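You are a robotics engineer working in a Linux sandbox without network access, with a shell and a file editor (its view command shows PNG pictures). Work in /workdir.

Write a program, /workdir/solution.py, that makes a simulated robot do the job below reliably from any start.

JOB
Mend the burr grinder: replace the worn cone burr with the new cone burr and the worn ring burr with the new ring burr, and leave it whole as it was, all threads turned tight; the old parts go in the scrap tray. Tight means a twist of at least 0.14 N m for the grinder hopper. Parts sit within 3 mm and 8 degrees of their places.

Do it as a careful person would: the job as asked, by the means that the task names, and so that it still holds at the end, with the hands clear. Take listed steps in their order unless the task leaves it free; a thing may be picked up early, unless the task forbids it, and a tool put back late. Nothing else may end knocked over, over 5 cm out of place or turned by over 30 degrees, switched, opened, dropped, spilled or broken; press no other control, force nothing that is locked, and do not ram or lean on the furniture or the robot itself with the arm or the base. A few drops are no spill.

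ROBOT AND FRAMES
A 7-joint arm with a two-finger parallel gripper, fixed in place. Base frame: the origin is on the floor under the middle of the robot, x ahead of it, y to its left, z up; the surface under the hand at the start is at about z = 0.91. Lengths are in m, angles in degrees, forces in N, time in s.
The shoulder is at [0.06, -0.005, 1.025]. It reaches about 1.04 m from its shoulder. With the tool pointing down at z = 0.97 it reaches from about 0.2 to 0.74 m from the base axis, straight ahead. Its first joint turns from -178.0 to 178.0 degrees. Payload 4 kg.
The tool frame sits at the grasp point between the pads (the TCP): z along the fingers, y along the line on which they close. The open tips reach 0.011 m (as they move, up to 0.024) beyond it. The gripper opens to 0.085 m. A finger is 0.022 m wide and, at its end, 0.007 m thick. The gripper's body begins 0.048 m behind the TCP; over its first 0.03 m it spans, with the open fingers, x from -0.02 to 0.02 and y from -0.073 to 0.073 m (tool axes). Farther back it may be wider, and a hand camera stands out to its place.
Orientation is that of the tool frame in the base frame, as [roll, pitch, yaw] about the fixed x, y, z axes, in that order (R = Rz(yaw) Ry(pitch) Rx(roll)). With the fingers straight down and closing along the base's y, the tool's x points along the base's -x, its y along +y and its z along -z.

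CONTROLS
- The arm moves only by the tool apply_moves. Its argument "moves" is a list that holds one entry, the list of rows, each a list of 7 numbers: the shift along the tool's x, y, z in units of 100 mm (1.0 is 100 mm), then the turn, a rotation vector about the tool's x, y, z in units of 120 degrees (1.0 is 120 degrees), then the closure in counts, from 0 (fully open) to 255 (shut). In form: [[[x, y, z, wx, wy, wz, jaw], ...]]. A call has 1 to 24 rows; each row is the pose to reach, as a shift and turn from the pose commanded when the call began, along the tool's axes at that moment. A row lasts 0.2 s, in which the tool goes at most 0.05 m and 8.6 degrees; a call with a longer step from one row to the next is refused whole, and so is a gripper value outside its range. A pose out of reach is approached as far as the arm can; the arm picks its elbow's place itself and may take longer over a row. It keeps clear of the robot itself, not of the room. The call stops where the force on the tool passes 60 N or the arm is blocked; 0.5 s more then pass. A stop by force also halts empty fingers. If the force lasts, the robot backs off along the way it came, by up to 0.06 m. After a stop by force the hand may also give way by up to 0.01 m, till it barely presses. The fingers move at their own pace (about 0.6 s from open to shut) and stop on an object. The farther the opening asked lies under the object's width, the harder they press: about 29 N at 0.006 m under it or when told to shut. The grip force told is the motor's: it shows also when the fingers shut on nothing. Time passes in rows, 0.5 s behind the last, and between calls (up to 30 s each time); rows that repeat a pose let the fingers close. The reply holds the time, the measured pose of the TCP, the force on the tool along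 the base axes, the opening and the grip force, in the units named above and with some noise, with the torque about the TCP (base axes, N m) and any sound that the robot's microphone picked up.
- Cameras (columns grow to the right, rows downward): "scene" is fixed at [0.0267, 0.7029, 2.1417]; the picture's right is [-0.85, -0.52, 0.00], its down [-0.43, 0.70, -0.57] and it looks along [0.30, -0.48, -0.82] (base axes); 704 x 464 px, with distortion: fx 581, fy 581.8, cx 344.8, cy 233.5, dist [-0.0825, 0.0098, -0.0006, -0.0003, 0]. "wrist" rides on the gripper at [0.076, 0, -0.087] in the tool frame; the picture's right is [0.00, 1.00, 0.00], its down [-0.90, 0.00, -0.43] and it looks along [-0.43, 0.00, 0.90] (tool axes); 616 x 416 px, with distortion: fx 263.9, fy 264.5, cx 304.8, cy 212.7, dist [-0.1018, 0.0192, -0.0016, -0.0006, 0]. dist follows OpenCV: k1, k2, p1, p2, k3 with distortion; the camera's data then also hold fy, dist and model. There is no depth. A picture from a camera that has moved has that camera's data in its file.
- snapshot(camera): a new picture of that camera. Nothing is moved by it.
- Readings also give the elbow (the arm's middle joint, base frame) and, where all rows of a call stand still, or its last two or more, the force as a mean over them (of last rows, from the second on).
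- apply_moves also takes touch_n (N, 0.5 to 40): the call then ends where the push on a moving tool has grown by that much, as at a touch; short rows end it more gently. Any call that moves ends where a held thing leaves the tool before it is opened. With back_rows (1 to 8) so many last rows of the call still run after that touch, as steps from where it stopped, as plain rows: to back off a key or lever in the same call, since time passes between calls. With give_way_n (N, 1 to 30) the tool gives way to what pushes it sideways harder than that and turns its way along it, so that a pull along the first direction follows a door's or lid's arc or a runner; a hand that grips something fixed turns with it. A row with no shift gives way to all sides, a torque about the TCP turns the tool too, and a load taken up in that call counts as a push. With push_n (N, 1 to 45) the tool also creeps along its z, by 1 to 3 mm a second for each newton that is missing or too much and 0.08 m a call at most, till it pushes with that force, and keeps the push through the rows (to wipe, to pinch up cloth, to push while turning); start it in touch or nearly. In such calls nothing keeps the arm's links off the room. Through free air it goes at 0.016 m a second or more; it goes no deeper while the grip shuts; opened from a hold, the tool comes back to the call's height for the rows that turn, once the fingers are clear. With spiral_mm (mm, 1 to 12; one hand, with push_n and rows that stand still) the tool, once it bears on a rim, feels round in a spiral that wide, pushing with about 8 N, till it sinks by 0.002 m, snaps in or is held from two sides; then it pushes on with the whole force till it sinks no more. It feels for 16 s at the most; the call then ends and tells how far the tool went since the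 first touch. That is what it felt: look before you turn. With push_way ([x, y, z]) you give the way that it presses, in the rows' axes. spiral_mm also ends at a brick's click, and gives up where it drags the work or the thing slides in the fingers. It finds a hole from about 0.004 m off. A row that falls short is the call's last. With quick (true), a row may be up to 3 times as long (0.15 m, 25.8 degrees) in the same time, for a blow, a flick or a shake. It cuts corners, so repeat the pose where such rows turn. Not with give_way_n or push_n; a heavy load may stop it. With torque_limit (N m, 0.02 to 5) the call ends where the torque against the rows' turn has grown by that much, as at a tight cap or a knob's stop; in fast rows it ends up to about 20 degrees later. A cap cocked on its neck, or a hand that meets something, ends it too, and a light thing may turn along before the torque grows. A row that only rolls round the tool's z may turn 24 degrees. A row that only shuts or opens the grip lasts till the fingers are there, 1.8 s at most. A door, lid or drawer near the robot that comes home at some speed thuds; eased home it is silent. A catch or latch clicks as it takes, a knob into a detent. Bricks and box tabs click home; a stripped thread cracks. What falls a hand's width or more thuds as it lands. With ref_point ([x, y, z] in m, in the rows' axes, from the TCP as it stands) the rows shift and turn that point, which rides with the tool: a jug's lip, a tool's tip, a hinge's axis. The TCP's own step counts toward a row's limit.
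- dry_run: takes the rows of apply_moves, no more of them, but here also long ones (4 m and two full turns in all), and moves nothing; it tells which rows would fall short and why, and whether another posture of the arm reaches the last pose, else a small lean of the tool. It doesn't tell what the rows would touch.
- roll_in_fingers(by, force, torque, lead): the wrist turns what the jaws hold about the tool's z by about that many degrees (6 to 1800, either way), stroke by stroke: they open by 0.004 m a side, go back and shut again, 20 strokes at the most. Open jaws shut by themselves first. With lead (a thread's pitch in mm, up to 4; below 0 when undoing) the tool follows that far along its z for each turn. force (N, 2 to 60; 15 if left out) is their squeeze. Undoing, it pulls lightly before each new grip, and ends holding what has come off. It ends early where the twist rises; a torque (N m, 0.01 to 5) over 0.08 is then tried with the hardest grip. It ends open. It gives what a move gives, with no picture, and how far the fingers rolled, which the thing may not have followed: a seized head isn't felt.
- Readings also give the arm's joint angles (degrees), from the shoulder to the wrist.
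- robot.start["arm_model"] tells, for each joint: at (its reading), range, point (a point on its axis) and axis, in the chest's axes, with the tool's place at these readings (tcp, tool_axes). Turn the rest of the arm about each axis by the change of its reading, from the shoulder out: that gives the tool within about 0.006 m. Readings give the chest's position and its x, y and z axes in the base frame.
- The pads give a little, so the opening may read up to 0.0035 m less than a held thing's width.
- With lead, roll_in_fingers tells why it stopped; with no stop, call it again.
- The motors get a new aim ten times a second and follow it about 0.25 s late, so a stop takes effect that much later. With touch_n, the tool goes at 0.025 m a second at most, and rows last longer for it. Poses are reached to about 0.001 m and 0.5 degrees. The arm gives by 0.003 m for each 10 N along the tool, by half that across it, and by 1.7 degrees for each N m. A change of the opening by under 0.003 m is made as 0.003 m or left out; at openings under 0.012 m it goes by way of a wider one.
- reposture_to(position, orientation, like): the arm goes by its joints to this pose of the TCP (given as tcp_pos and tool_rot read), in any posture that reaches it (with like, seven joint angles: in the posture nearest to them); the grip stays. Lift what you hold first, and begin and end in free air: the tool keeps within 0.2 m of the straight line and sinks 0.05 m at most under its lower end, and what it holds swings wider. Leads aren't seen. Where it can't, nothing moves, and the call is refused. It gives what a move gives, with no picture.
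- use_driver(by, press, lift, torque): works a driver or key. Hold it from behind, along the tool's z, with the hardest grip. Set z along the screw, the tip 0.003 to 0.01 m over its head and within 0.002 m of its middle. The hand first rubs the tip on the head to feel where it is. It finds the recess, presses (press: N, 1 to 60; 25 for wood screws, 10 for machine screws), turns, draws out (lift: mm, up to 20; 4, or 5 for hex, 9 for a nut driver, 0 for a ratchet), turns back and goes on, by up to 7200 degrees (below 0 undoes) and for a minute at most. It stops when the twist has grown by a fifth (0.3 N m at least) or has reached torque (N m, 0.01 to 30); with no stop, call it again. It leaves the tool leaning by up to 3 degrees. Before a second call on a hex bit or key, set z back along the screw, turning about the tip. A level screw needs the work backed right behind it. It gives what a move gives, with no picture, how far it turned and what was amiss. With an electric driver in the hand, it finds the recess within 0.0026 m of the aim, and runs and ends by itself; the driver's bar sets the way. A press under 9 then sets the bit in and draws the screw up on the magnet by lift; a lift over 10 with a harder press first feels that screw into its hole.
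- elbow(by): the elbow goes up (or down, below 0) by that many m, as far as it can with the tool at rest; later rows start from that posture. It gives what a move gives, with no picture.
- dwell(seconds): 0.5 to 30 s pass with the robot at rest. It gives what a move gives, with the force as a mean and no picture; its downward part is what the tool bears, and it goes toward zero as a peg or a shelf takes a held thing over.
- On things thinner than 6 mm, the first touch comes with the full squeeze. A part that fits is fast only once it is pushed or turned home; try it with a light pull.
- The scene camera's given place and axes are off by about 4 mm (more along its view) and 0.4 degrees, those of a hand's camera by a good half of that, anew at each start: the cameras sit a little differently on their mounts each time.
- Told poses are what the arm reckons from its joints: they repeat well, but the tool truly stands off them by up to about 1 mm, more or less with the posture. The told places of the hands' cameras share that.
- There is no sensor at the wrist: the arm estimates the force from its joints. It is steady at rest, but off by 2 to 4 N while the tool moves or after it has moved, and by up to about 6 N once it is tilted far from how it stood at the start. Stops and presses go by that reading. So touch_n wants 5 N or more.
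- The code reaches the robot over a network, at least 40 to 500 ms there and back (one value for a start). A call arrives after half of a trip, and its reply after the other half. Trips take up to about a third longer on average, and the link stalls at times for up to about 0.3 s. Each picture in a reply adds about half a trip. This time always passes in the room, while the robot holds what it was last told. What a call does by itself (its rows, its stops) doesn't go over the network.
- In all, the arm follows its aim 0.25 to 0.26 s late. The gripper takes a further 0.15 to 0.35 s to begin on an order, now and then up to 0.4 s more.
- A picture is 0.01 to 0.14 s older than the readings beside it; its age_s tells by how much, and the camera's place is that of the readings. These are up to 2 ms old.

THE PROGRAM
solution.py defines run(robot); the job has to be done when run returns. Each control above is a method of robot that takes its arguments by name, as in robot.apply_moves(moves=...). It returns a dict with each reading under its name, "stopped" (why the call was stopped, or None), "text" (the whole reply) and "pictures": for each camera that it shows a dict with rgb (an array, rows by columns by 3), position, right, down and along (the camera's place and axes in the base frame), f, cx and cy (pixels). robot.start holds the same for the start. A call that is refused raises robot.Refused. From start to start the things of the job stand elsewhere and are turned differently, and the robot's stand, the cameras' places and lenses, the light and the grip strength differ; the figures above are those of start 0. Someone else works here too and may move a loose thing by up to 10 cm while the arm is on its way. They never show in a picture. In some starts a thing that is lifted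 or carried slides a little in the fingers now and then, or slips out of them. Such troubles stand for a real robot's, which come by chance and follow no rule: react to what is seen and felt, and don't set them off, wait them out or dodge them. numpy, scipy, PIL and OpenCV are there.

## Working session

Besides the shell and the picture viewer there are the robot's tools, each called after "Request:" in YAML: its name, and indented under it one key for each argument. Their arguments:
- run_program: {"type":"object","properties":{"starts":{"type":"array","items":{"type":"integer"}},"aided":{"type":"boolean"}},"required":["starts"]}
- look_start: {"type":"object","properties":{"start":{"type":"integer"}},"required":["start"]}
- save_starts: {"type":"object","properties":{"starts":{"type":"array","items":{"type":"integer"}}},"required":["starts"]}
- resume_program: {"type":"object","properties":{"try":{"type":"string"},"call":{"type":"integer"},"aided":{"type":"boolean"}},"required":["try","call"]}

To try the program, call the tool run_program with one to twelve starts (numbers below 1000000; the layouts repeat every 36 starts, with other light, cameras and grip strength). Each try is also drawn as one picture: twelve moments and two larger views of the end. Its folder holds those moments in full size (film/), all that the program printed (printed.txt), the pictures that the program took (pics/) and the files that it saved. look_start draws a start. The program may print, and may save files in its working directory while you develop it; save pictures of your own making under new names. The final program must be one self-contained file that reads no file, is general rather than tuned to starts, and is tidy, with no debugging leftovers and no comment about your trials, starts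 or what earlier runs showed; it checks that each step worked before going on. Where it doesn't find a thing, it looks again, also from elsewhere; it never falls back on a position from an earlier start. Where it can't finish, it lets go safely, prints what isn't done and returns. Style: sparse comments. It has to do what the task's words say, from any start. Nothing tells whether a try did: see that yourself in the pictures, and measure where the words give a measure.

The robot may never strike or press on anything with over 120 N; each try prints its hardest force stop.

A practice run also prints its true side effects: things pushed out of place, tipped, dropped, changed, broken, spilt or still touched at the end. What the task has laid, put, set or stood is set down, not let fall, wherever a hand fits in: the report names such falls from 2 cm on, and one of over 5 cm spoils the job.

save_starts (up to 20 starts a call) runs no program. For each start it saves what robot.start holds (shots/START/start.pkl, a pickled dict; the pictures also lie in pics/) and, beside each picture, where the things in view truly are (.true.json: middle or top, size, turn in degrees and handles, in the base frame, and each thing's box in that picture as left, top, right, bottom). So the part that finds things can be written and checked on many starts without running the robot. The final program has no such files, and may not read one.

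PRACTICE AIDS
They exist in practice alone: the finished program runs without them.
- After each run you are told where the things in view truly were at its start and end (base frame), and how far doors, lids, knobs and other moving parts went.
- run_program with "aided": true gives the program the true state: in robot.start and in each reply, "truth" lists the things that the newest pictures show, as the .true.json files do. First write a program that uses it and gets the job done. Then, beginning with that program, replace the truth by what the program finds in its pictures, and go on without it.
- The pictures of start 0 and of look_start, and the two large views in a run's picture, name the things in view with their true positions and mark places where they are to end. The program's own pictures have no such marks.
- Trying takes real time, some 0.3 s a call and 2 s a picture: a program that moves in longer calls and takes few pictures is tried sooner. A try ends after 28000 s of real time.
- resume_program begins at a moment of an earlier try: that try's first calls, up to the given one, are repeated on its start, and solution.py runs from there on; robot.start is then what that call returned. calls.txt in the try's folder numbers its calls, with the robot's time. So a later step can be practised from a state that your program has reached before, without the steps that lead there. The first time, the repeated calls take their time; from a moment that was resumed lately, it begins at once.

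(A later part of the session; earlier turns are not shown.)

```bash
cd /workdir && cat dev/p0_head.py dev/p1*.py
```

```text
"""Replaces both burrs of the grinder, guided by the hand camera and by touch."""
from contextlib import suppress
from copy import copy
from dataclasses import dataclass, field, replace
from functools import cached_property
from itertools import combinations, product

import cv2
import numpy as np
from scipy.optimize import least_squares, minimize
from scipy.spatial import ConvexHull
from scipy.spatial.transform import Rotation

UP = np.array([0.0, 0.0, 1.0])
COUNTER = 0.910
DECK = COUNTER + 0.150
TRAVEL = DECK + 0.110

SHOULDER = np.array([0.06, 0.0, 1.025])
UPPER_ARM, FOREARM, WRIST = 0.4208, 0.3143, 0.3095
FULL_OPENING = 0.0851
PAD = 0.012


class Mishap(Exception):
    """A step went wrong; it may be tried again."""


class Lost(Mishap):
    """A whole search has not found a thing."""


def unit(degrees):
    a = np.radians(degrees)
    return np.array([np.cos(a), np.sin(a)])


def heading(v):
    return float(np.degrees(np.arctan2(v[1], v[0])))


def wrap(angle, period=360.0):
    return (angle + period / 2) % period - period / 2


def at(xy, z):
    return np.array([xy[0], xy[1], z])


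def apart(a, b):
    """Distance on the level."""
    return float(np.hypot(a[0] - b[0], a[1] - b[1]))


def spin(vector):
    return Rotation.from_rotvec(vector, degrees=True).as_matrix()


def rotvec(matrix):
    return Rotation.from_matrix(matrix).as_rotvec(degrees=True)


def turned(yaw):
    return spin(UP * yaw)


def axes(yaw):
    """Columns: the direction yaw and the direction to its left."""
    return np.column_stack([unit(yaw), unit(yaw + 90)])


# ---------------------------------------------------------------- the arm

FLIP = np.diag([-1.0, 1.0, -1.0])
SWINGS = np.array(sorted(np.arange(-45, 60, 0.25), key=abs))


def bearing(p):
    return heading(p[:2] - SHOULDER[:2])


def outward_swing(p, degrees):
    return Rotation.from_rotvec(np.multiply.outer(degrees, at(unit(bearing(p) - 90), 0)), degrees=True)


def needed_lean(p, fingers):
    """The least swing of the fingers, outward or inward, with which the arm reaches p."""
    fingers = outward_swing(p, SWINGS).apply(fingers)
    wrist = p - WRIST * fingers - SHOULDER
    span = np.linalg.norm(wrist, axis=1)
    corner = np.arccos(np.clip((FOREARM**2 + span**2 - UPPER_ARM**2) / (2 * FOREARM * span), -1, 1))
    slope = np.arcsin(wrist[:, 2] / span) - corner
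    outward = (wrist * fingers)[:, :2].sum(1) / np.hypot(wrist[:, 0], wrist[:, 1])
    bend = np.degrees(np.arccos(np.clip(outward * np.cos(slope) + fingers[:, 2] * np.sin(slope), -1, 1)))
    fits = (span > 0.27) & (span < UPPER_ARM + FOREARM - 0.008) & (bend < 115) & (wrist[:, :2] @ unit(bearing(p)) > 0.1)
    return SWINGS[np.argmax(fits) if fits.any() else -1]


@dataclass(frozen=True)
class Stance:
    """A tool pose. The camera looks toward yaw; tilt turns about that direction and about its left."""
    pos: np.ndarray
    yaw: float
    tilt: tuple = (0.0, 0.0)

    @classmethod
    def facing(cls, pos, yaw, tilt=(0.0, 0.0)):
        return cls(pos, bearing(pos) + (yaw - bearing(pos)) % 360, tilt)

    @property
    def twist(self):
        """The last joint's turn: its range is about 5 to 355."""
        return self.yaw - bearing(self.pos)

    @cached_property
    def wanted_rot(self):
        return turned(self.yaw) @ spin(at(self.tilt, 0)) @ FLIP

    @cached_property
    def lean(self):
        return needed_lean(self.pos, self.wanted_rot[:, 2])

    @cached_property
    def rot(self):
        return outward_swing(self.pos, self.lean).as_matrix() @ self.wanted_rot

    @property
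    def wrist_reach(self):
        return apart(self.pos - WRIST * self.rot[:, 2], SHOULDER)

    def at_height(self, z):
        return replace(self, pos=at(self.pos, z))

    def raised(self, by):
        return replace(self, pos=self.pos + UP * by)

    def backed(self, by):
        return replace(self, pos=self.pos - by * self.rot[:, 2])

    def path_to(self, goal, count):
        """Even steps along an arc round the shoulder."""
        ends = [[bearing(s.pos), apart(s.pos, SHOULDER), s.pos[2], s.twist, *s.tilt] for s in (self, goal)]
        return [Stance(at(SHOULDER[:2] + unit(angle) * reach, z), angle + twist, tuple(tilt))
                for angle, reach, z, twist, *tilt in np.linspace(*ends, count + 1)[1:]]

    def way_to(self, goal, fine=1):
        """A path from this stance on. A wrist that swung past the base would throw the elbow out, so it stands up."""
        stops, way = [self, goal], [self]
        if min(stance.wrist_reach for stance in self.path_to(goal, 12)) < 0.2:
            stops[1:1] = [replace(stop, tilt=(0, 0)) for stop in stops]
        for a, b in zip(stops, stops[1:]):
            turn = np.linalg.norm([b.yaw - a.yaw, *np.subtract(b.tilt, a.tilt)])
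            way += a.path_to(b, fine * (int(max(apart(a.pos, b.pos) / 0.03, turn / 7.5)) + 1))
        return way


def finger_length(width):
    """How far the fingertips reach beyond the TCP."""
    return float(np.interp(width, [0.014, 0.044, 0.060, 0.072, 0.085], [0.024, 0.0225, 0.020, 0.0165, 0.011]))


def tip_depth(width, rot):
    """How far the lowest corner of the fingertips is under the TCP."""
    return 0.011 * abs(rot[2, 0]) - finger_length(width) * rot[2, 2]


def hand_spheres(width):
    """Rows of x, y, z in the tool frame and radius: the fingertips first, the wrist last."""
    half, tip = width / 2, finger_length(width)
    tips = [(x, side * (half + 0.004), z, 0.0045)
            for x, side, z in product((-0.007, 0, 0.007), (-1, 1), (tip - 0.0045, tip - 0.016))]
    links = [(0, side * y, z, radius) for side in (-1, 1) for y, z, radius in
             ((half + 0.006, tip - 0.032, 0.012), (half / 2 + 0.027, tip - 0.052, 0.017), (0.053, -0.064, 0.020),
              (0.018, -0.068, 0.020), (0.048, -0.092, 0.022))]
    camera = [(0.080, 0, -0.096, 0.023), (0.052, 0, -0.116, 0.016)] + [(0.056, y, -0.150, 0.02) for y in (-0.032, 0, 0.032)]
    plug = [(-0.042, y, -0.097, 0.021) for y in (-0.008, 0.008)]
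    wrist = [(0, 0, -0.105, 0.040), (0, 0, -0.145, 0.042)] + [(0, 0, z, 0.050) for z in (-0.19, -0.25, -WRIST)]
    return np.array(tips + links + camera + plug + wrist)


class Hand:
    """Moves the tool. It keeps track of the commanded pose that rows start from, and of what it holds."""

    def __init__(self, robot):
        self.robot, self.now = robot, robot.start
        self.jaw, self.load, self.load_width = 0, None, 0.0
        self.mount, self.fell_short = np.zeros(6), False
        self.resync()
        self.goal = self.stance

    @property
    def pos(self):
        return np.array(self.now["tcp_pos"], float)

    @property
    def rot(self):
        return Rotation.from_euler("xyz", self.now["tool_rot"], degrees=True).as_matrix()

    @property
    def width(self):
        return self.now["grip_width"]

    @property
    def stance(self):
        m = self.aim_rot @ FLIP
        yaw = heading([m[0, 0] + m[1, 1], m[1, 0] - m[0, 1]])
        by_joint = self.now["joint angles"][6] + 180 + bearing(self.pos)
        return Stance(self.aim_pos, by_joint + wrap(yaw - by_joint), tuple(rotvec(turned(-yaw) @ m)[:2]))

    def resync(self):
        self.aim_pos, self.aim_rot, self.trust = self.pos, self.rot, 0

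    def rows(self, poses):
        back, turn, rows = self.aim_rot.T, np.zeros(3), []
        for pos, rot in poses:
            short = rotvec(back @ rot)
            turn = short if np.linalg.norm(short - turn) < 180 else short * (1 - 360 / np.linalg.norm(short))
            rows.append([*map(float, back @ (pos - self.aim_pos) * 10), *map(float, turn / 120), self.jaw])
        return rows

    def reaches(self, goal):
        way = self.stance.way_to(goal.raised(0.06))
        way = [way[k] for k in np.linspace(1, len(way) - 1, 20).astype(int)] + [goal]
        return "would fall short" not in self.robot.dry_run(moves=[self.rows((s.pos, s.rot) for s in way)])["text"]

    def first_in_reach(self, stances):
        return next((k for k, stance in enumerate(stances[:25]) if self.reaches(stance)), 0)

    def send(self, poses, **options):
        self.now = self.robot.apply_moves(moves=[self.rows(poses)], **options)
        stopped = self.now["stopped"] or ""
        self.aim_pos, self.aim_rot = poses[-1]
        if stopped or "push_n" in options:
            self.aim_pos = at(self.aim_pos, self.pos[2])
        shift, turn = self.pos - self.aim_pos, rotvec(self.rot @ self.aim_rot.T)
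        if "measured one" in stopped or np.linalg.norm(shift) > 0.002 or np.linalg.norm(turn) > (0.6 if stopped else 1.2):
            self.resync()
        elif not options:
            # The tool lands round about the commanded pose, so a running mean recovers that.
            self.trust = min(self.trust + 1, 6)
            self.aim_pos = self.aim_pos + shift / (self.trust + 1)
            self.aim_rot = spin(turn / (self.trust + 1)) @ self.aim_rot
        if self.load and ("left the tool" in stopped or self.width < self.load_width - 0.006):
            self.load = None
            raise Mishap("a part slipped out of the fingers")
        return stopped

    @staticmethod
    def leg(start, goal, step, first=None):
        """Poses from one stance to the next, close enough together for rows."""
        turn = np.linalg.norm([goal.yaw - start.yaw, *np.subtract(goal.tilt, start.tilt)])
        poses = [first or (start.pos, start.rot)]
        for stance in start.path_to(goal, int(max(np.linalg.norm(goal.pos - start.pos) / step, turn / 7.8)) + 1):
            pos, rot = poses[-1]
            shift, swing = stance.pos - pos, rotvec(stance.rot @ rot.T)
            count = int(max(np.linalg.norm(shift) / 0.045, np.linalg.norm(swing) / 8.4)) + 1
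            poses += [(pos + shift * share, spin(swing * share) @ rot) for share in np.arange(1, count + 1) / count]
        return poses[1:]

    def move(self, goal, step=0.035, via=(), **options):
        """Goes to the stance; tells why it stopped early, if it did."""
        self.goal, ahead = goal, [*via, goal]
        for _ in range(12):
            legs = [self.leg(self.stance, ahead[0], step, (self.aim_pos, self.aim_rot))]
            legs += [self.leg(a, b, step) for a, b in zip(ahead, ahead[1:])]
            stopped = self.send(sum(legs, [])[:21], **options)
            ahead = ahead[np.sum(np.cumsum([len(leg) for leg in legs]) <= 21):]
            if stopped or not ahead:
                return stopped
        return "the arm does not get there"

    def go(self, goal, step=0.035, via=()):
        for way in (via, (), ()):
            stopped = self.move(goal, step, way)
            if stopped:
                self.fell_short = "blocked" in stopped
                raise Mishap(stopped)
            miss = np.linalg.norm([*(self.pos - goal.pos), *rotvec(self.rot @ goal.rot.T) / 1000])
            if miss < 0.006:
                return
            if miss > 0.02:
                break
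        self.fell_short = True
        raise Mishap("the arm fell short")

    def rise(self, z):
        self.go(self.goal.at_height(z), 0.025)

    def settle(self, goal):
        """Goes to the stance and trims away what is left of the sideways error."""
        self.go(goal)
        for _ in range(3):
            if apart(self.pos, goal.pos) < 0.00025:
                break
            self.aim_pos = at(self.pos, self.aim_pos[2])
            self.move(goal)

    def feel(self, goal, force=7, via=()):
        """Creeps to the stance; tells whether something was met on the way."""
        return bool(self.move(goal, 0.005, via, touch_n=force))

    def open(self, width=FULL_OPENING):
        self.load = None
        jaw = int(round(255 * (1 - min(width, FULL_OPENING) / FULL_OPENING)))
        if jaw != self.jaw:
            self.jaw = jaw
            self.send([(self.aim_pos, self.aim_rot)])

    def shut(self):
        self.open(0.0)
        return self.width

    def hold(self, pose):
        """Notes where the gripped part is in the tool frame; the fingers have centred and aligned it."""
        self.load = pose.seen_from(self)
        axis = self.load.axis * ([1, 0, 1] if abs(self.load.axis[1]) < 0.7 else [0, 1, 0])
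        self.load.middle[1], self.load.axis = 0, axis / np.linalg.norm(axis)
        self.load_width = self.width

    def press(self, force, rows, turn=0.0, wiggle=0.0, **options):
        """Pushes down, turning about the goal's place and circling round it."""
        poses = [(at(self.goal.pos[:2] + wiggle * unit(90 * k) * (k < rows), self.aim_pos[2]),
                  turned(turn * k / rows) @ self.aim_rot) for k in range(1, rows + 1)]
        stopped = self.send(poses, push_n=force, **options)
        self.goal = replace(self.goal, yaw=self.stance.yaw).at_height(self.pos[2])
        return stopped

    def roll(self, **arguments):
        self.load = None
        self.now = self.robot.roll_in_fingers(**arguments)
        self.resync()
        self.goal = replace(self.goal, pos=self.pos, yaw=self.stance.yaw)
        self.jaw = 255 if self.now["finger_force"] > 5 else int(255 * (1 - min(self.width / FULL_OPENING, 1)))
        return self.now["stopped"] or ""

    @property
    def twisted(self):
        """Near the base the first and third joints creep against each other."""
        first, _, third = np.abs(self.now["joint angles"][:3])
        return self.fell_short or first > 115 or third > 85

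    def raise_elbow(self):
        """Left to itself the elbow sags sideways, toward the walls."""
        wrist = self.pos - WRIST * self.rot[:, 2]
        if abs((self.now["elbow"] - SHOULDER)[:2] @ unit(bearing(wrist) + 90)) > 0.09:
            self.now = self.robot.elbow(by=0.2)

    def plain_posture(self):
        toward = bearing(self.pos)
        self.goal = Stance(at(SHOULDER[:2] + 0.40 * unit(toward), 1.23), toward + 180)
        angles = Rotation.from_matrix(self.goal.rot).as_euler("xyz", degrees=True)
        self.now = self.robot.reposture_to(position=self.goal.pos.tolist(), orientation=angles.tolist(),
                                           like=[toward, 14, 0, 56, 0, 110, 0])
        self.resync()
        self.fell_short = False
        self.go(self.goal)

    def look(self):
        view = View(self.robot.snapshot(camera="wrist")["pictures"]["wrist"], self.mount)
        view.hide_gripper(self.pos, self.rot, self.width / 2)
        return view
```

```bash
cd /workdir && cat dev/p2*.py dev/p3*.py
```

```text
# ---------------------------------------------------------------- pictures

def blur(image, sigma):
    return cv2.GaussianBlur(image, (0, 0), sigma)


def sample(image, pixels):
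    """Values of the image at any array of pixel positions; zero outside."""
    flat = np.clip(pixels, -100, 1e4).astype(np.float32).reshape(-1, 2)
    padded = np.resize(flat, (len(flat) // 1000 + 1, 1000, 2))
    values = cv2.remap(image, padded, None, cv2.INTER_LINEAR).reshape(-1, *image.shape[2:])
    return values[:len(flat)].reshape(pixels.shape[:-1] + image.shape[2:])


class View:
    """A picture, its camera, and which of its pixels the gripper leaves clear."""

    def __init__(self, picture, mount=np.zeros(6)):
        self.rgb = np.asarray(picture["rgb"], np.float32)
        self.log = np.log(self.rgb + 12)
        self.soft = blur(self.log, 0.7)
        self.told_rot = np.array([picture["right"], picture["down"], picture["along"]], float)
        self.told_pos = np.array(picture["position"], float)
        self.focal = np.array([picture["f"], picture.get("fy", picture["f"])])
        self.middle = np.array([picture["cx"], picture["cy"]])
        self.dist = np.array(picture.get("dist", [0] * 5), float)
        self.correct(mount)
        self.clear = np.zeros(self.rgb.shape[:2], np.float32)
        self.clear[2:-2, 2:-2] = 1

    def without(self, points):
        """The same view with the solid that has these corners blanked out."""
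        view = copy(self)
        view.clear = cv2.fillConvexPoly(self.clear.copy(), cv2.convexHull(np.int32(self.pixels(points)).reshape(-1, 2)), 0)
        return view

    def hide_gripper(self, pos, rot, half):
        outline = np.array([[-.012, half - .012, -.045], [-.012, half - .002, -.015], [-.012, half - .002, .024],
                            [.012, half - .001, .024], [.012, half + .010, .024], [.013, half + .014, -.012],
                            [.020, half + .040, -.030], [.020, .090, -.060], [-.030, .090, -.070]])
        for side in (1, -1):
            cv2.fillPoly(self.clear, [np.int32(self.pixels(pos + outline * [1, side, 1] @ rot.T))], 0)
        self.clear[int(self.pixels(pos + rot @ [0.02, 0, -0.048])[1]):] = 0

    def correct(self, mount, shift=(0, 0)):
        """Applies the camera's error on its mount (shift and turn, in its own axes) and the arm's."""
        self.pos = self.told_pos + self.told_rot.T @ mount[:3] + at(shift, 0)
        self.rot = spin(mount[3:]) @ self.told_rot

    def pixels(self, points):
        c = (np.asarray(points) - self.pos) @ self.rot.T
        depth = np.maximum(c[..., 2], 1e-3)
        x, y = np.clip(c[..., 0] / depth, -3, 3), np.clip(c[..., 1] / depth, -3, 3)
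        r2 = x * x + y * y
        k1, k2, p1, p2, k3 = self.dist
        near = np.minimum(r2, 3)
        gain = 1 + near * (k1 + near * (k2 + near * k3))
        u = x * gain + 2 * p1 * x * y + p2 * (r2 + 2 * x * x)
        v = y * gain + 2 * p2 * x * y + p1 * (r2 + 2 * y * y)
        return np.stack([u, v], -1) * self.focal + self.middle

    def onto(self, points, z):
        """Where the rays through these points meet the level z."""
        rays = points - self.pos
        return self.pos + rays * ((z - self.pos[2]) / np.minimum(rays[..., 2:], -1e-3))

    def sees(self, points):
        return sample(self.clear, self.pixels(points)) > 0.99

    def colours(self, points):
        return sample(self.rgb, self.pixels(points))


class Grid:
    """A square raster on a level plane."""

    def __init__(self, middle, half, step, z=COUNTER):
        self.step, self.z = step, z
        self.origin = np.asarray(middle)[:2] - half
        ticks = np.arange(int(2 * half / step) + 1) * step
        x, y = np.meshgrid(self.origin[0] + ticks, self.origin[1] + ticks)
        self.points = np.dstack([x, y, np.full_like(x, z)])
        self.xy = self.points[..., :2]

    def cells(self, points):
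        return (np.asarray(points)[..., :2] - self.origin) / self.step

    def silhouette(self, view, corners):
        hull = cv2.convexHull(np.int32(self.cells(view.onto(corners, self.z))))
        return cv2.fillConvexPoly(np.zeros(self.xy.shape[:2], np.uint8), hull, 1) > 0

    def texture(self, view):
        """The view laid on the plane: its fine detail, its colours and where it is usable."""
        pixels = view.pixels(self.points)
        log = sample(view.log, pixels)
        usable = (sample(view.clear, pixels) > 0.99) & (log.min(2) < np.log(250))
        weight = usable.astype(np.float32)
        grey = log.mean(2)
        detail = (blur(grey, 0.6) - blur(grey * weight, 2.5) / (blur(weight, 2.5) + 1e-6)) * weight
        return detail, log, usable


def calibrate(views):
    """The hand camera's mount error, from patches of the counter that several views share."""
    grid = Grid(np.mean([v.pos for v in views], 0), 0.35, 0.0015)
    flats = [grid.texture(v) for v in views]
    size, reach, pairs = 10, 7, []
    for (i, (a, _, ok_a)), (j, (b, _, ok_b)) in combinations(enumerate(flats), 2):
        both = cv2.erode(np.uint8(ok_a & ok_b), np.ones((2 * size + 5,) * 2), borderValue=0)
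        here, there = [], []
        for r, c in product(range(size + reach, len(a) - size - reach, 16), repeat=2):
            if not both[r, c]:
                continue
            wide = size + reach
            score = cv2.matchTemplate(b[r - wide:r + wide + 1, c - wide:c + wide + 1],
                                      a[r - size:r + size + 1, c - size:c + size + 1], cv2.TM_CCOEFF_NORMED)
            _, best, _, (x, y) = cv2.minMaxLoc(score)
            if best < 0.7 or min(x, y) == 0 or max(x, y) == 2 * reach:
                continue
            lines = np.array([score[y, x - 1:x + 2], score[y - 1:y + 2, x]])
            bend = 2 * best - lines[:, 0] - lines[:, 2]
            if bend.min() > 0.04:
                shift = np.array([x, y]) - reach + (lines[:, 2] - lines[:, 0]) / (2 * bend)
                here.append(grid.points[r, c])
                there.append(grid.points[r, c] + at(shift * grid.step, 0))
        if here:
            pairs.append([(views[k], (np.array(p) - views[k].pos) @ views[k].rot.T) for k, p in ((i, here), (j, there))])

    def misfit(x):
        for view, shift in zip(views, x[6:].reshape(-1, 2)):
            view.correct(x[:6], shift)
        gaps = []
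        for (a, p), (b, q) in pairs:
            seen = (a.onto(a.pos + p @ a.rot, COUNTER) - b.pos) @ b.rot.T
            gaps.append((seen[:, :2] / seen[:, 2:] - q[:, :2] / q[:, 2:]).ravel() / 0.0007)
        return np.concatenate(gaps)

    spread = np.r_[[0.001] * 3, [0.115] * 3, [0.0002] * 2 * len(views)]
    x = np.zeros(len(spread))
    for limit in (20, 3, 1.5):
        weight = 1 / np.hypot(1, misfit(x) / limit) ** 2
        x = least_squares(lambda x: np.r_[misfit(x) * weight, x / spread], x, x_scale=spread, max_nfev=6).x
    misfit(x)
    return x[:6]


# ---------------------------------------------------------------- outlines

def circle(radius, z, arcs=24):
    """An outline: points and their outward normals, in short runs."""
    normals = np.array([at(unit(a), 0) for a in np.arange(arcs * 4) * 90 / arcs]).reshape(arcs, 4, 3)
    return np.stack([normals * radius + UP * z, normals])


def line(start, end, z, runs=1):
    points = np.linspace(at(start, z), at(end, z), runs * 4).reshape(runs, 4, 3)
    normal = at(unit(heading(np.subtract(end, start)) - 90), 0)
    return np.stack([points, np.broadcast_to(normal, points.shape)])


def join(*outlines):
    return np.concatenate(outlines, 1)


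def box(back, front, half, z, corner=0.008):
    a, b, c = back + corner, front - corner, half - corner
    return join(line((a, -half), (b, -half), z, 5), line((front, -c), (front, c), z, 5),
                line((b, half), (a, half), z, 5), line((back, c), (back, -c), z, 5))


def sharpness(views, outline, places, rot=np.eye(3), half=0.15):
    """How well the pictures' edges follow the outline at each place, from 0 to 1."""
    places = np.asarray(places, float)
    points, normals = places[..., None, None, :] + outline[0] @ rot.T, outline[1] @ rot.T
    total, count = 0.0, 0.0
    for view in views:
        step = normals * np.linalg.norm(places.reshape(-1, 3).mean(0) + outline[0, 0, 0] * UP - view.pos) / view.focal[0]
        outer, inner = view.pixels(points + step), view.pixels(points - step)
        jump = np.linalg.norm((sample(view.soft, outer) - sample(view.soft, inner)).mean(-2), axis=-1)
        seen = np.minimum(sample(view.clear, outer), sample(view.clear, inner)).min(-1)
        total = total + (seen * jump / (jump + half)).sum(-1)
        count = count + seen.sum(-1)
    return total / np.maximum(count, 0.4 * outline.shape[1] * len(views))


def climb(score, start, steps, reach=100):
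    """The arguments of score's nearest maximum, at most so many steps from the start, and its value."""
    start = np.asarray(start, float)
    zero = np.zeros(len(start))
    best = minimize(lambda x: -score(start + x * steps), zero, method="Nelder-Mead", bounds=[(-reach, reach)] * len(start),
                    options={"initial_simplex": np.vstack([zero, np.eye(len(start))]), "xatol": 0.03, "fatol": 1e-3})
    return start + best.x * steps, -best.fun


def fit_level(views, outline, guess, reach, rot=np.eye(3), step=0.001):
    """The best place for an upright outline within reach of the guess, and its sharpness."""
    places = Grid(guess, reach, step, guess[2]).points.reshape(-1, 3)
    scores = np.concatenate([sharpness(views, outline, part, rot)
                             for part in np.array_split(places, len(places) // 500 + 1)])
    xy, score = climb(lambda xy: sharpness(views, outline, at(xy, guess[2]), rot), places[scores.argmax(), :2],
                      step / 2, 6)
    return at(xy, guess[2]), score


def fit_free(views, outline, guess, reach, heights=(-0.004, 0, 0.004)):
    """As fit_level, with the height left free as well."""
    place, _ = max((fit_level(views, outline, guess + UP * dz, reach, step=0.0015) for dz in heights),
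                   key=lambda fit: fit[1])
    return climb(lambda p: sharpness(views, outline, p), place, np.array([0.0006, 0.0006, 0.0015]), 6)


def peaks(values, radius, count):
    """Row and column of the highest local maxima."""
    values = values.astype(np.float32)
    rows, columns = np.nonzero(values >= cv2.dilate(values, np.ones((2 * radius + 1,) * 2)))
    order = np.argsort(-values[rows, columns])[:count]
    return list(zip(rows[order], columns[order]))


HOPPER_RIM = join(circle(0.0294, 0.078), circle(0.0263, 0.078))
RING_RIM = join(circle(0.0219, 0.026), circle(0.0191, 0.026))
CONE_TOP = circle(0.0071, 0.044, 12)
CONE_OUTLINE = join(CONE_TOP, circle(0.012, 0.008, 12))
RING_FOOT = join(circle(0.0219, 0.026), circle(0.0148, 0.026))
BODY = join(box(-0.0625, 0.0625, 0.058, -0.006, 0.012), box(-0.090, 0.065, 0.0615, -0.142))


# ---------------------------------------------------------------- the grinder

def hopper_contrast(view, places):
    """For a distant view: high where a dark hopper stands in the middle of a plain, pale deck."""
    toward = view.pos[:2] - places[..., :2]
    toward = toward / np.linalg.norm(toward, axis=-1, keepdims=True)

    def grey(spots):
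        values = []
        for angle, radius, z in spots:
            xy = places[..., :2] + toward @ axes(angle).T * radius
            pixels = view.pixels(np.concatenate([xy, np.full_like(xy[..., :1], DECK + z)], -1))
            values.append(np.where(sample(view.clear, pixels) > 0.99, sample(view.soft, pixels).mean(-1), np.nan))
        return np.sort(values, 0)

    deck = grey(product(range(-75, 76, 25), (0.039, 0.048), [0]))
    wall = grey(product(range(-60, 61, 20), [0.022], (0.012, 0.019)))
    contrast = deck[1] - wall[-2] - 0.5 * (deck[-2] - deck[1]) - 0.5 * (wall[-2] - wall[1])
    return np.nan_to_num(contrast, nan=-1)


def body_yaw(views, xy):
    """The direction from the grinder's front to its back."""
    def score(yaw):
        return sharpness(views, BODY, at(xy, DECK), turned(np.ravel(yaw)[0]))
    return climb(score, [max(range(0, 360, 3), key=score)], 1.0)[0][0]


def fit_body(views, xy, yaw):
    """Place and yaw of the grinder's outline; they repeat well, but are not centred exactly on the seat."""
    place, _ = fit_level(views, BODY, at(xy, DECK), 0.03, turned(yaw), 0.002)
    best, _ = climb(lambda p: sharpness(views, BODY, p[:3], turned(p[3])), [*place, yaw],
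                    np.array([0.0006, 0.0006, 0.0015, 1.0]), 8)
    return best[:2], best[3]


def guess_grinder(view):
    """From a distant view: pairs of merit and rough place of the hopper's axis."""
    grid = Grid(SHOULDER + [0.3, 0, 0], 0.66, 0.004, DECK)
    near = (np.linalg.norm(grid.xy - SHOULDER[:2], axis=-1) < 0.64) & view.sees(grid.points)
    scores = np.full(near.shape, -1.0)
    scores[near] = hopper_contrast(view, grid.points[near])
    outline, guesses = join(BODY, circle(0.0294, 0.078, 12), circle(0.0294, 0, 8)), []
    for cell in peaks(scores, 6, 4):
        best, sharp = climb(lambda p: sharpness([view], outline, at(p, DECK), turned(p[2])),
                            [*grid.xy[cell], body_yaw([view], grid.xy[cell])], np.array([0.002, 0.002, 3]))
        guesses.append((sharp + 0.25 * scores[cell], best[:2]))
    return guesses


def spot_hopper(views):
    """From a round of close views: the foot of the hopper on the grinder, and the sharpness of its rim."""
    grid = Grid(np.mean([v.pos for v in views], 0), 0.25, 0.002, DECK + 0.078)
    seen = np.array([v.sees(grid.points) for v in views])
    grey = np.array([sample(v.soft, v.pixels(grid.points)).mean(-1) for v in views])
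    palest = np.float32(np.where(seen.any(0), (grey * seen).max(0), np.median(grey[seen])))
    darkness = blur(palest, 0.035 / grid.step) - blur(palest, 0.012 / grid.step)
    return max((fit_free(views, HOPPER_RIM, at(grid.xy[cell], DECK), 0.018) for cell in peaks(darkness, 15, 3)),
               key=lambda fit: fit[1])
```

```bash
cd /workdir && cat dev/p4*.py
```

```text
# ---------------------------------------------------------------- finding loose parts

@dataclass(eq=False)
class Shape:
    """A solid of revolution. Upright, the TCP takes it at grip_height; lying, at its waist."""
    profile: tuple
    top: np.ndarray
    grip_height: float
    waist: float
    lying_tilt: float = 90.0

    @property
    def height(self):
        return self.profile[-1][0]

    @property
    def radius(self):
        return self.profile[0][1]

    @property
    def width(self):
        return 2 * self.profile[-1][1]

    def resting(self, xy, axis, level):
        """The pose in which the part's middle is over xy and it just touches the level."""
        side = np.hypot(axis[0], axis[1])
        lowest = min((z - self.height / 2) * axis[2] - r * side for z, r in self.profile)
        return Pose(self, at(xy, level - lowest), axis)

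    def standing(self, foot, score=0.0):
        return Pose(self, foot + UP * self.height / 2, UP, score)


CONE = Shape(((0, 0.012), (0.008, 0.012), (0.024, 0.0073), (0.044, 0.007)), CONE_TOP, 0.050, 0.034, 97.0)
RING = Shape(((0, 0.022), (0.026, 0.022)), RING_RIM, 0.034, 0.013)
HOPPER = Shape(((0, 0.0295), (0.078, 0.0295)), HOPPER_RIM, 0.052, 0.045)
AROUND = np.array([at(unit(a), 0) for a in range(0, 360, 20)])


def tipped(tilt, toward):
    return at(unit(toward) * np.sin(np.radians(tilt)), np.cos(np.radians(tilt)))


@dataclass
class Pose:
    shape: Shape
    middle: np.ndarray
    axis: np.ndarray
    score: float = 0.0

    @property
    def tilt(self):
        return float(np.degrees(np.arccos(np.clip(self.axis[2], -1, 1))))

    @property
    def foot(self):
        return self.middle - self.axis * self.shape.height / 2

    @property
    def rot(self):
        return spin(at(unit(heading(self.axis) + 90), 0) * self.tilt)

    @property
    def bottom(self):
        return self.hoops()[..., 2].min()

    @property
    def top(self):
        return self.hoops()[..., 2].max()

    def hoops(self, scale=1.0):
        return self.foot + np.array([AROUND * r * scale + UP * z for z, r in self.shape.profile]) @ self.rot.T

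    def moved(self, rot, shift):
        return replace(self, middle=rot @ self.middle + shift, axis=rot @ self.axis)

    def seen_from(self, tool):
        return self.moved(tool.rot.T, -tool.rot.T @ tool.pos)

    def plumb(self, level):
        """Upright on that level, under the same top."""
        return self.shape.standing(at(self.foot + self.axis * self.shape.height, level), self.score)

    def overlaps(self, other):
        return np.linalg.norm(self.middle - other.middle) < 0.8 * (self.shape.radius + other.shape.radius)

    def reversed(self):
        return replace(self, axis=-self.axis)


def grown(mask, radius):
    return cv2.distanceTransform(np.uint8(~mask), cv2.DIST_L2, 5) <= radius


def opened(mask, radius):
    return grown(~grown(~mask, radius), radius)


def is_blue(tint):
    return tint[..., 2] - tint[..., 0] > 0.55


def is_red(tint):
    return (tint[..., 0] - tint[..., 1] > 0.33) & (tint[..., 1] - tint[..., 2] < 0.12)


def rustiness(tint):
    """From -1 to 1. The worn burrs are browner than the counter and yellower than the tray."""
    red, yellow = tint[..., 0] - tint[..., 1], tint[..., 1] - tint[..., 2]
    return np.clip(np.minimum(red - 0.1, yellow - 0.3 * red + 0.03) / 0.04, -1, 1)


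def edges(image):
    """Squared gradients as complex numbers, so that a rise and a fall along the same line count alike."""
    down, right = np.gradient(blur(image, 0.8), axis=(0, 1))
    return np.atleast_3d((right + 1j * down) ** 2).sum(2)


def layers(area, lines):
    return np.float32(np.dstack([area, lines.real, lines.imag]))


class Evidence:
    """For each view, laid on one level: +1 where a part may be in the way, -1 where none is, and the edges.

    ground(xy) gives the height of what a part rests on there, and by how much its unevenness may lift a part."""

    def __init__(self, views, grid, maps, shape, ground):
        self.views, self.grid, self.shape, self.ground = views, grid, shape, ground
        self.maps = []
        for view, area in zip(views, maps):
            lines = edges(sample(view.log, view.pixels(grid.points))) * view.sees(grid.points)
            self.maps.append(layers(area, lines / (np.abs(lines) + 0.01)))

    def template(self, pose, view):
        """What the view's layers are like round a part in that pose, and the cell at which that begins."""
        rim, cells = 0.009 / self.grid.step, self.grid.cells(view.onto(pose.hoops(), self.grid.z))
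        corner = np.floor(cells.min((0, 1)) - rim)
        size = np.minimum(np.ceil(cells.max((0, 1)) + rim - corner), 300).astype(int)

        def filled(*outlines):
            image = np.zeros(size[::-1], np.uint8)
            for outline in outlines:
                cv2.fillConvexPoly(image, cv2.convexHull(np.int32((outline - corner) * 16)), 255, cv2.LINE_AA, 4)
            return np.float32(image) / 255

        inside = filled(*map(np.vstack, zip(cells, cells[1:])))
        away = cv2.distanceTransform(np.uint8(inside < 0.5), cv2.DIST_L2, 3)
        shell = (away > rim * 0.35) & (away <= rim)
        lines = edges(inside) + edges(filled(cells[-1 if pose.axis @ (view.pos - pose.middle) > 0 else 0]))
        if pose.shape is RING:
            inside *= 1 - np.minimum(*map(filled, 0.87 * cells + 0.13 * cells.mean(1, keepdims=True)))
        area = (inside / max(inside.sum(), 1) - shell / max(shell.sum(), 1)) / 2
        return layers(area, 0.8 * lines / max(np.abs(lines).sum(), 1)), corner

    def match(self, pose, reach=0.0):
        """The shift of the pose, within reach, at which its silhouettes fit best, and how well."""
        slack, total, count = int(reach / self.grid.step), 0.0, 0.0
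        for view, evidence in zip(self.views, self.maps):
            template, corner = self.template(pose, view)
            size = np.add(template.shape[1::-1], 2 * slack)
            window = cv2.warpAffine(evidence, np.c_[np.eye(2), slack - corner], tuple(size))
            total = total + (cv2.matchTemplate(window, template, cv2.TM_CCORR) if slack else np.vdot(window, template))
            count += view.sees(pose.middle)
        _, best, _, cell = cv2.minMaxLoc(np.atleast_2d(total / max(count, 2.0)))
        return (np.array(cell) - slack) * self.grid.step * 0.9, best

    def slide(self, xy, axis, level):
        xy = xy + self.match(self.shape.resting(xy, axis, level), 0.016)[0]
        pose = self.shape.resting(xy, axis, level)
        return replace(pose, score=self.match(pose)[1])

    def refine(self, pose):
        """Adjusts place and tilt (and on uneven ground the height) by silhouettes and the top's outline."""
        level, uneven = self.ground(pose.middle)

        def moved(x):
            lift = abs(x[4]) if uneven else 0
            return self.shape.resting(x[:2], spin(pose.rot @ at(x[2:4], 0)) @ pose.axis, level + lift)

        def score(x):
            p = moved(x)
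            top = sharpness(self.views, self.shape.top, p.foot, p.rot) if pose.tilt < 30 else 0
            return self.match(p)[1] + 0.5 * top

        start = [*pose.middle[:2], 0, 0] + [pose.bottom - level] * bool(uneven)
        x, _ = climb(score, start, np.array([0.0015, 0.0015, 5, 5, 0.003])[:len(start)])
        return replace(moved(x), score=self.match(moved(x))[1])

    def fit(self, xy):
        """The pose near xy that explains the views best."""
        shape, (level, uneven) = self.shape, self.ground(xy)
        standing, sharp = self.slide(xy, UP, level), 0.0
        if shape is not CONE and standing.score > 0.1:
            foot, sharp = fit_free(self.views, shape.top, standing.foot, 0.0075)
            standing, sharp = shape.standing(foot, 1 + sharp), sharp * (abs(foot[2] - level) < 0.010)
        if sharp > 0.67:
            return standing
        tilts = (20, 50, shape.lying_tilt, 120) if uneven else (shape.lying_tilt,)
        options = [max((self.slide(xy, tipped(tilt, a), level + lift) for a in range(0, 360, 20 if tilt else 360)),
                       key=lambda p: p.score)
                   for tilt, lift in product(tilts + (0,) * (shape is CONE), {min(uneven, 0.002), uneven})]
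        options = sorted(options, key=lambda p: -p.score)[:4 if uneven else 2]
        best = max((self.refine(p) if p.score > 0.42 else p for p in options), key=lambda p: p.score)
        return standing if sharp > 0.56 and best.score < max(0.7, self.match(standing)[1] + 0.1) else best

    def poses(self, count=5):
        """A pose for each of the blobs that could be this part."""
        grid, radius = self.grid, self.shape.radius / self.grid.step
        level = grid.points + UP * 0.012
        mean = np.mean([sample(np.maximum(m[..., 0], 0), grid.cells(v.onto(level, grid.z)))
                        for v, m in zip(self.views, self.maps)], 0)
        blobs = blur(np.minimum(2.5 * blur(mean, 0.002 / grid.step) ** 2, 1), 0.8 * radius)
        return [self.fit(grid.xy[cell]) for cell in peaks(blobs, int(radius), count) if blobs[cell] > 0.1]


class CounterScan:
    """The views of a round agree where they see the speckled counter itself."""

    def __init__(self, views, room):
        self.room, self.whole_views, self.views = room, views, [view.without(room.head.corners) for view in views]
        self.grid = grid = Grid(np.mean([v.pos for v in views], 0), 0.28, 0.00125)
        mm = 0.001 / grid.step
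        details, logs, usable = zip(*(grid.texture(v) for v in self.views))
        unlike = np.full((len(views),) + grid.xy.shape[:2], np.nan, np.float32)
        for i, j in combinations(range(len(views)), 2):
            a, b, both = details[i], details[j], usable[i] & usable[j]
            gap, grain = blur((a - b) ** 2, 1.6), blur(a * a + b * b, 1.6)
            matching = both & (gap < 0.3 * grain)
            if matching.any():
                gap = (gap + 1e-4) / (np.minimum(grain, 2 * np.median(grain[matching])) + 1e-4)
                gap[~both] = np.nan
                unlike[i], unlike[j] = np.fmin(unlike[i], gap), np.fmin(unlike[j], gap)
        stones = [opened(blur(np.minimum(np.nan_to_num(gap, nan=1), 1), 2) < 0.45, 6 * mm) for gap in unlike]
        self.maps, self.rust, self.backdrops, pads, trays, colours = [], [], [], [], [], []
        self.bare, matched = np.zeros_like(stones[0]), grown(np.any(stones, 0), 10 * mm)
        for view, gap, log, seen, stone in zip(views, unlike, logs, usable, stones):
            colours.append(np.median(log[stone] if stone.any() else log.reshape(-1, 3), 0))
            tint = blur(log, 0.8) - colours[-1]
            pad, tray, light = is_blue(tint), is_red(tint), tint.mean(2)
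            pad &= grown(opened(pad, 8 * mm), 25 * mm)
            pad |= ~opened(~pad, 6 * mm) & (light > -0.3)
            tray &= grown(opened(tray, 8 * mm), 12 * mm)
            glare = grown(opened((light > 0.45) | (log.min(2) > np.log(245)), 12 * mm), 12 * mm) & (blur(light, 1.5) > 0.1)
            evidence = np.nan_to_num(np.clip((gap - 0.45) / 0.2, -1, 1))
            evidence[(evidence > 0) & glare] = 0
            evidence[grown(pad, 1.3 * mm) | tray] = -1
            body, head = (grid.silhouette(view, np.vstack([b.corners for b in blocks]))
                          for blocks in ((room.head, room.plate), (room.head,)))
            plain = grown(opened(np.abs(edges(log)) < 0.0025, 4 * mm), 2.5 * mm) | (light < -0.7)
            plain = ~opened(~plain & grown(body, 12 * mm), 3.5 * mm)
            self.backdrops.append((grown(body, 5 * mm) & plain | head | glare & matched) & (evidence >= 0))
            self.rust.append(np.where(stone, -1, rustiness(tint)) * seen)
            self.maps.append(evidence)
            pads.append(pad)
            trays.append(tray)
            self.bare |= stone & ~grown(pad | tray, 3 * mm)
        self.pad, self.tray = (opened(np.any(masks, 0), 5 * mm) for masks in (pads, trays))
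        self.covered = (np.mean(self.maps, 0) > 0.4) & ~self.bare
        self.stone_colour = np.median(colours, 0)
        self.explained = np.zeros_like(stones)

    def explain(self, pose):
        """Takes a part that was found out of the evidence, so that it does not merge with its neighbours."""
        self.explained |= [self.grid.silhouette(view, pose.hoops(1.1).reshape(-1, 3)) for view in self.views]

    def pad_share(self, xy, radius):
        return sample(np.uint8(self.pad), self.grid.cells(xy[:2] + AROUND[:, :2] * radius)).mean()

    def ground(self, xy):
        room, point = self.room, at(xy, COUNTER + 0.008)
        tops = [block for block in (room.plate, room.tray) if block and block.covers(point)]
        level = tops[0].top if tops else COUNTER + 0.004 * (self.pad_share(xy, 0.016) > 0.5)
        near = any(block.covers(point, 0.024) for block in (room.plate, room.tray) if block)
        return level, 0.002 * (near or 0.05 < self.pad_share(xy, 0.018) < 0.95)

    def evidence(self, part):
        """The maps for one part: without what has another colour or is too large."""
        shape, step, maps = part.shape, self.grid.step, []
        widest, longest = 1.3 * shape.radius + 0.008, 1.9 * (shape.height + shape.radius) + 0.024
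        for evidence, rust, backdrop, explained in zip(self.maps, self.rust, self.backdrops, self.explained):
            solid = np.where(evidence == 0, 1, evidence)
            if part.worn:
                solid = evidence = rust
            else:
                rusty = opened(rust > 0, 0.003 / step)
                solid, evidence = np.where(backdrop | rusty, -1, solid), np.where(rusty, -1, evidence * ~backdrop)
            solid = (blur(solid, 0.0025 / step) > 0) & ~explained
            bulky = grown(opened(solid, widest / step), 0.45 * widest / step)
            _, labels, boxes, _ = cv2.connectedComponentsWithStats(np.uint8(opened(solid, 0.004 / step) & ~bulky))
            bulky |= (labels > 0) & (np.hypot(boxes[:, 2], boxes[:, 3]) > longest / step)[labels]
            maps.append(np.float32(np.where((bulky | explained) & (evidence > 0), 0, evidence)))
        return maps

    def poses(self, part):
        maps, deck = self.evidence(part), self.room.deck
        found = Evidence(self.views, self.grid, maps, part.shape, self.ground).poses()
        if part.shape is RING:
            found += self.ring_on(self.tray if part.worn else self.pad)
        found = [pose for pose in found if not deck.covers(pose.middle, -0.005)]
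        comparable = part.worn or part.shape is HOPPER or self.room.deck_before
        if comparable and apart(self.grid.xy.mean((0, 1)), deck.middle) < 0.03:
            found += [pose for pose in self.poses_on_deck(part, maps) if deck.covers(pose.middle, 0.005)]
        return found

    def poses_on_deck(self, part, below):
        """Rust is warmer than any shadow on the pale deck, the hopper is darker, and steel shows as a change."""
        room, maps = self.room, []
        grid = Grid(room.axis, 0.13, 0.001, DECK)
        for view, beyond in zip(self.whole_views, below):
            seen = view.sees(grid.points)
            deck = seen & room.deck.covers(grid.xy, -0.005)
            log = np.log(view.colours(grid.points) + 3)
            if part.worn or part.shape is HOPPER:
                grey = log.mean(2)
                tint = blur(log, 0.8) - np.median(log[deck & (grey >= np.median(grey[deck]))], 0)
                dark, warm = -tint.mean(2), tint[..., 1] - tint[..., 2]
                odd = ((warm + 0.1 * dark if part.worn else dark - 2 * np.maximum(warm, 0)) - 0.33) / 0.08
                odd = np.where(deck, odd, sample(beyond, self.grid.cells(view.onto(grid.points, COUNTER))))
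            else:
                before = min(room.deck_before, key=lambda other: apart(other.pos, view.pos))
                change = blur(log - np.log(before.colours(grid.points) + 3), 1)
                change = blur(np.linalg.norm(change - np.median(change[deck], 0), axis=2), 1)
                odd = (change - np.where(deck, 0.15, 0.25)) / 0.05 * (seen & before.sees(grid.points))
            maps.append(np.clip(odd, -1, 1))
        return Evidence(self.whole_views, grid, maps, part.shape, lambda xy: (DECK, 0.010)).poses(4)

    def ring_on(self, area):
        """A ring takes on the colour of the pad or tray that it stands on, so only its rim shows."""
        places = self.grid.points[::2, ::2][grown(area, 0.012 / self.grid.step)[::2, ::2]] + UP * 0.003
        if not len(places):
            return []
        scores = np.concatenate([sharpness(self.views, circle(0.022, 0.026, 8), part)
                                 for part in np.array_split(places, len(places) // 1000 + 1)])
        foot, sharp = fit_free(self.views, RING_RIM, places[scores.argmax()], 0.003)
        return [RING.standing(foot, 1 + sharp)] if sharp > 0.63 else []

    def lugs_down(self, pose):
        """The ring's foot has two lugs and the narrower bore."""
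        views = self.whole_views
        if not 50 < pose.tilt < 130:
            up = pose if pose.tilt < 90 else pose.reversed()
            as_top = fit_level(views, RING_RIM, up.foot, 0.003, up.rot)[1]
            place, as_foot = fit_level(views, RING_FOOT, up.foot, 0.009, up.rot, 0.0015)
            return replace(up, middle=up.middle + place - up.foot).reversed() if as_foot > as_top + 0.07 else up
        arc, bumps = np.array([at(unit(a), 0) for a in range(0, 360, 6)]), np.zeros(2)
        wall = pose.foot + np.array([arc * RING.radius + UP * z for z in (0.004, 0.013, 0.022)]) @ pose.rot.T
        for view in views:
            toward = view.pos - pose.middle
            seen = (arc @ pose.rot.T @ toward > 0.35 * np.linalg.norm(toward)) & view.sees(wall).all(0)
            steps = np.diff(sample(view.soft, view.pixels(wall)).mean(-1)) * (seen[1:] & seen[:-1])
            bumps += np.abs(steps[::2] - steps[1]).max(1)
        return pose if bumps[0] >= bumps[1] else pose.reversed()

    def dark_end_down(self, pose):
        """The hopper's foot is black, its tube is smoky."""
        ends = [0.0, 0.0]
        for view, (k, z) in product(self.whole_views, enumerate((0.012, 0.064))):
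            wall = pose.foot + (AROUND * HOPPER.radius + UP * z) @ pose.rot.T
            facing = np.argsort(AROUND @ pose.rot.T @ (view.pos - pose.middle))[-4:]
            ends[k] += sample(view.soft, view.pixels(wall[facing])).mean() * view.sees(pose.middle)
        return pose if ends[0] <= ends[1] else pose.reversed()
```

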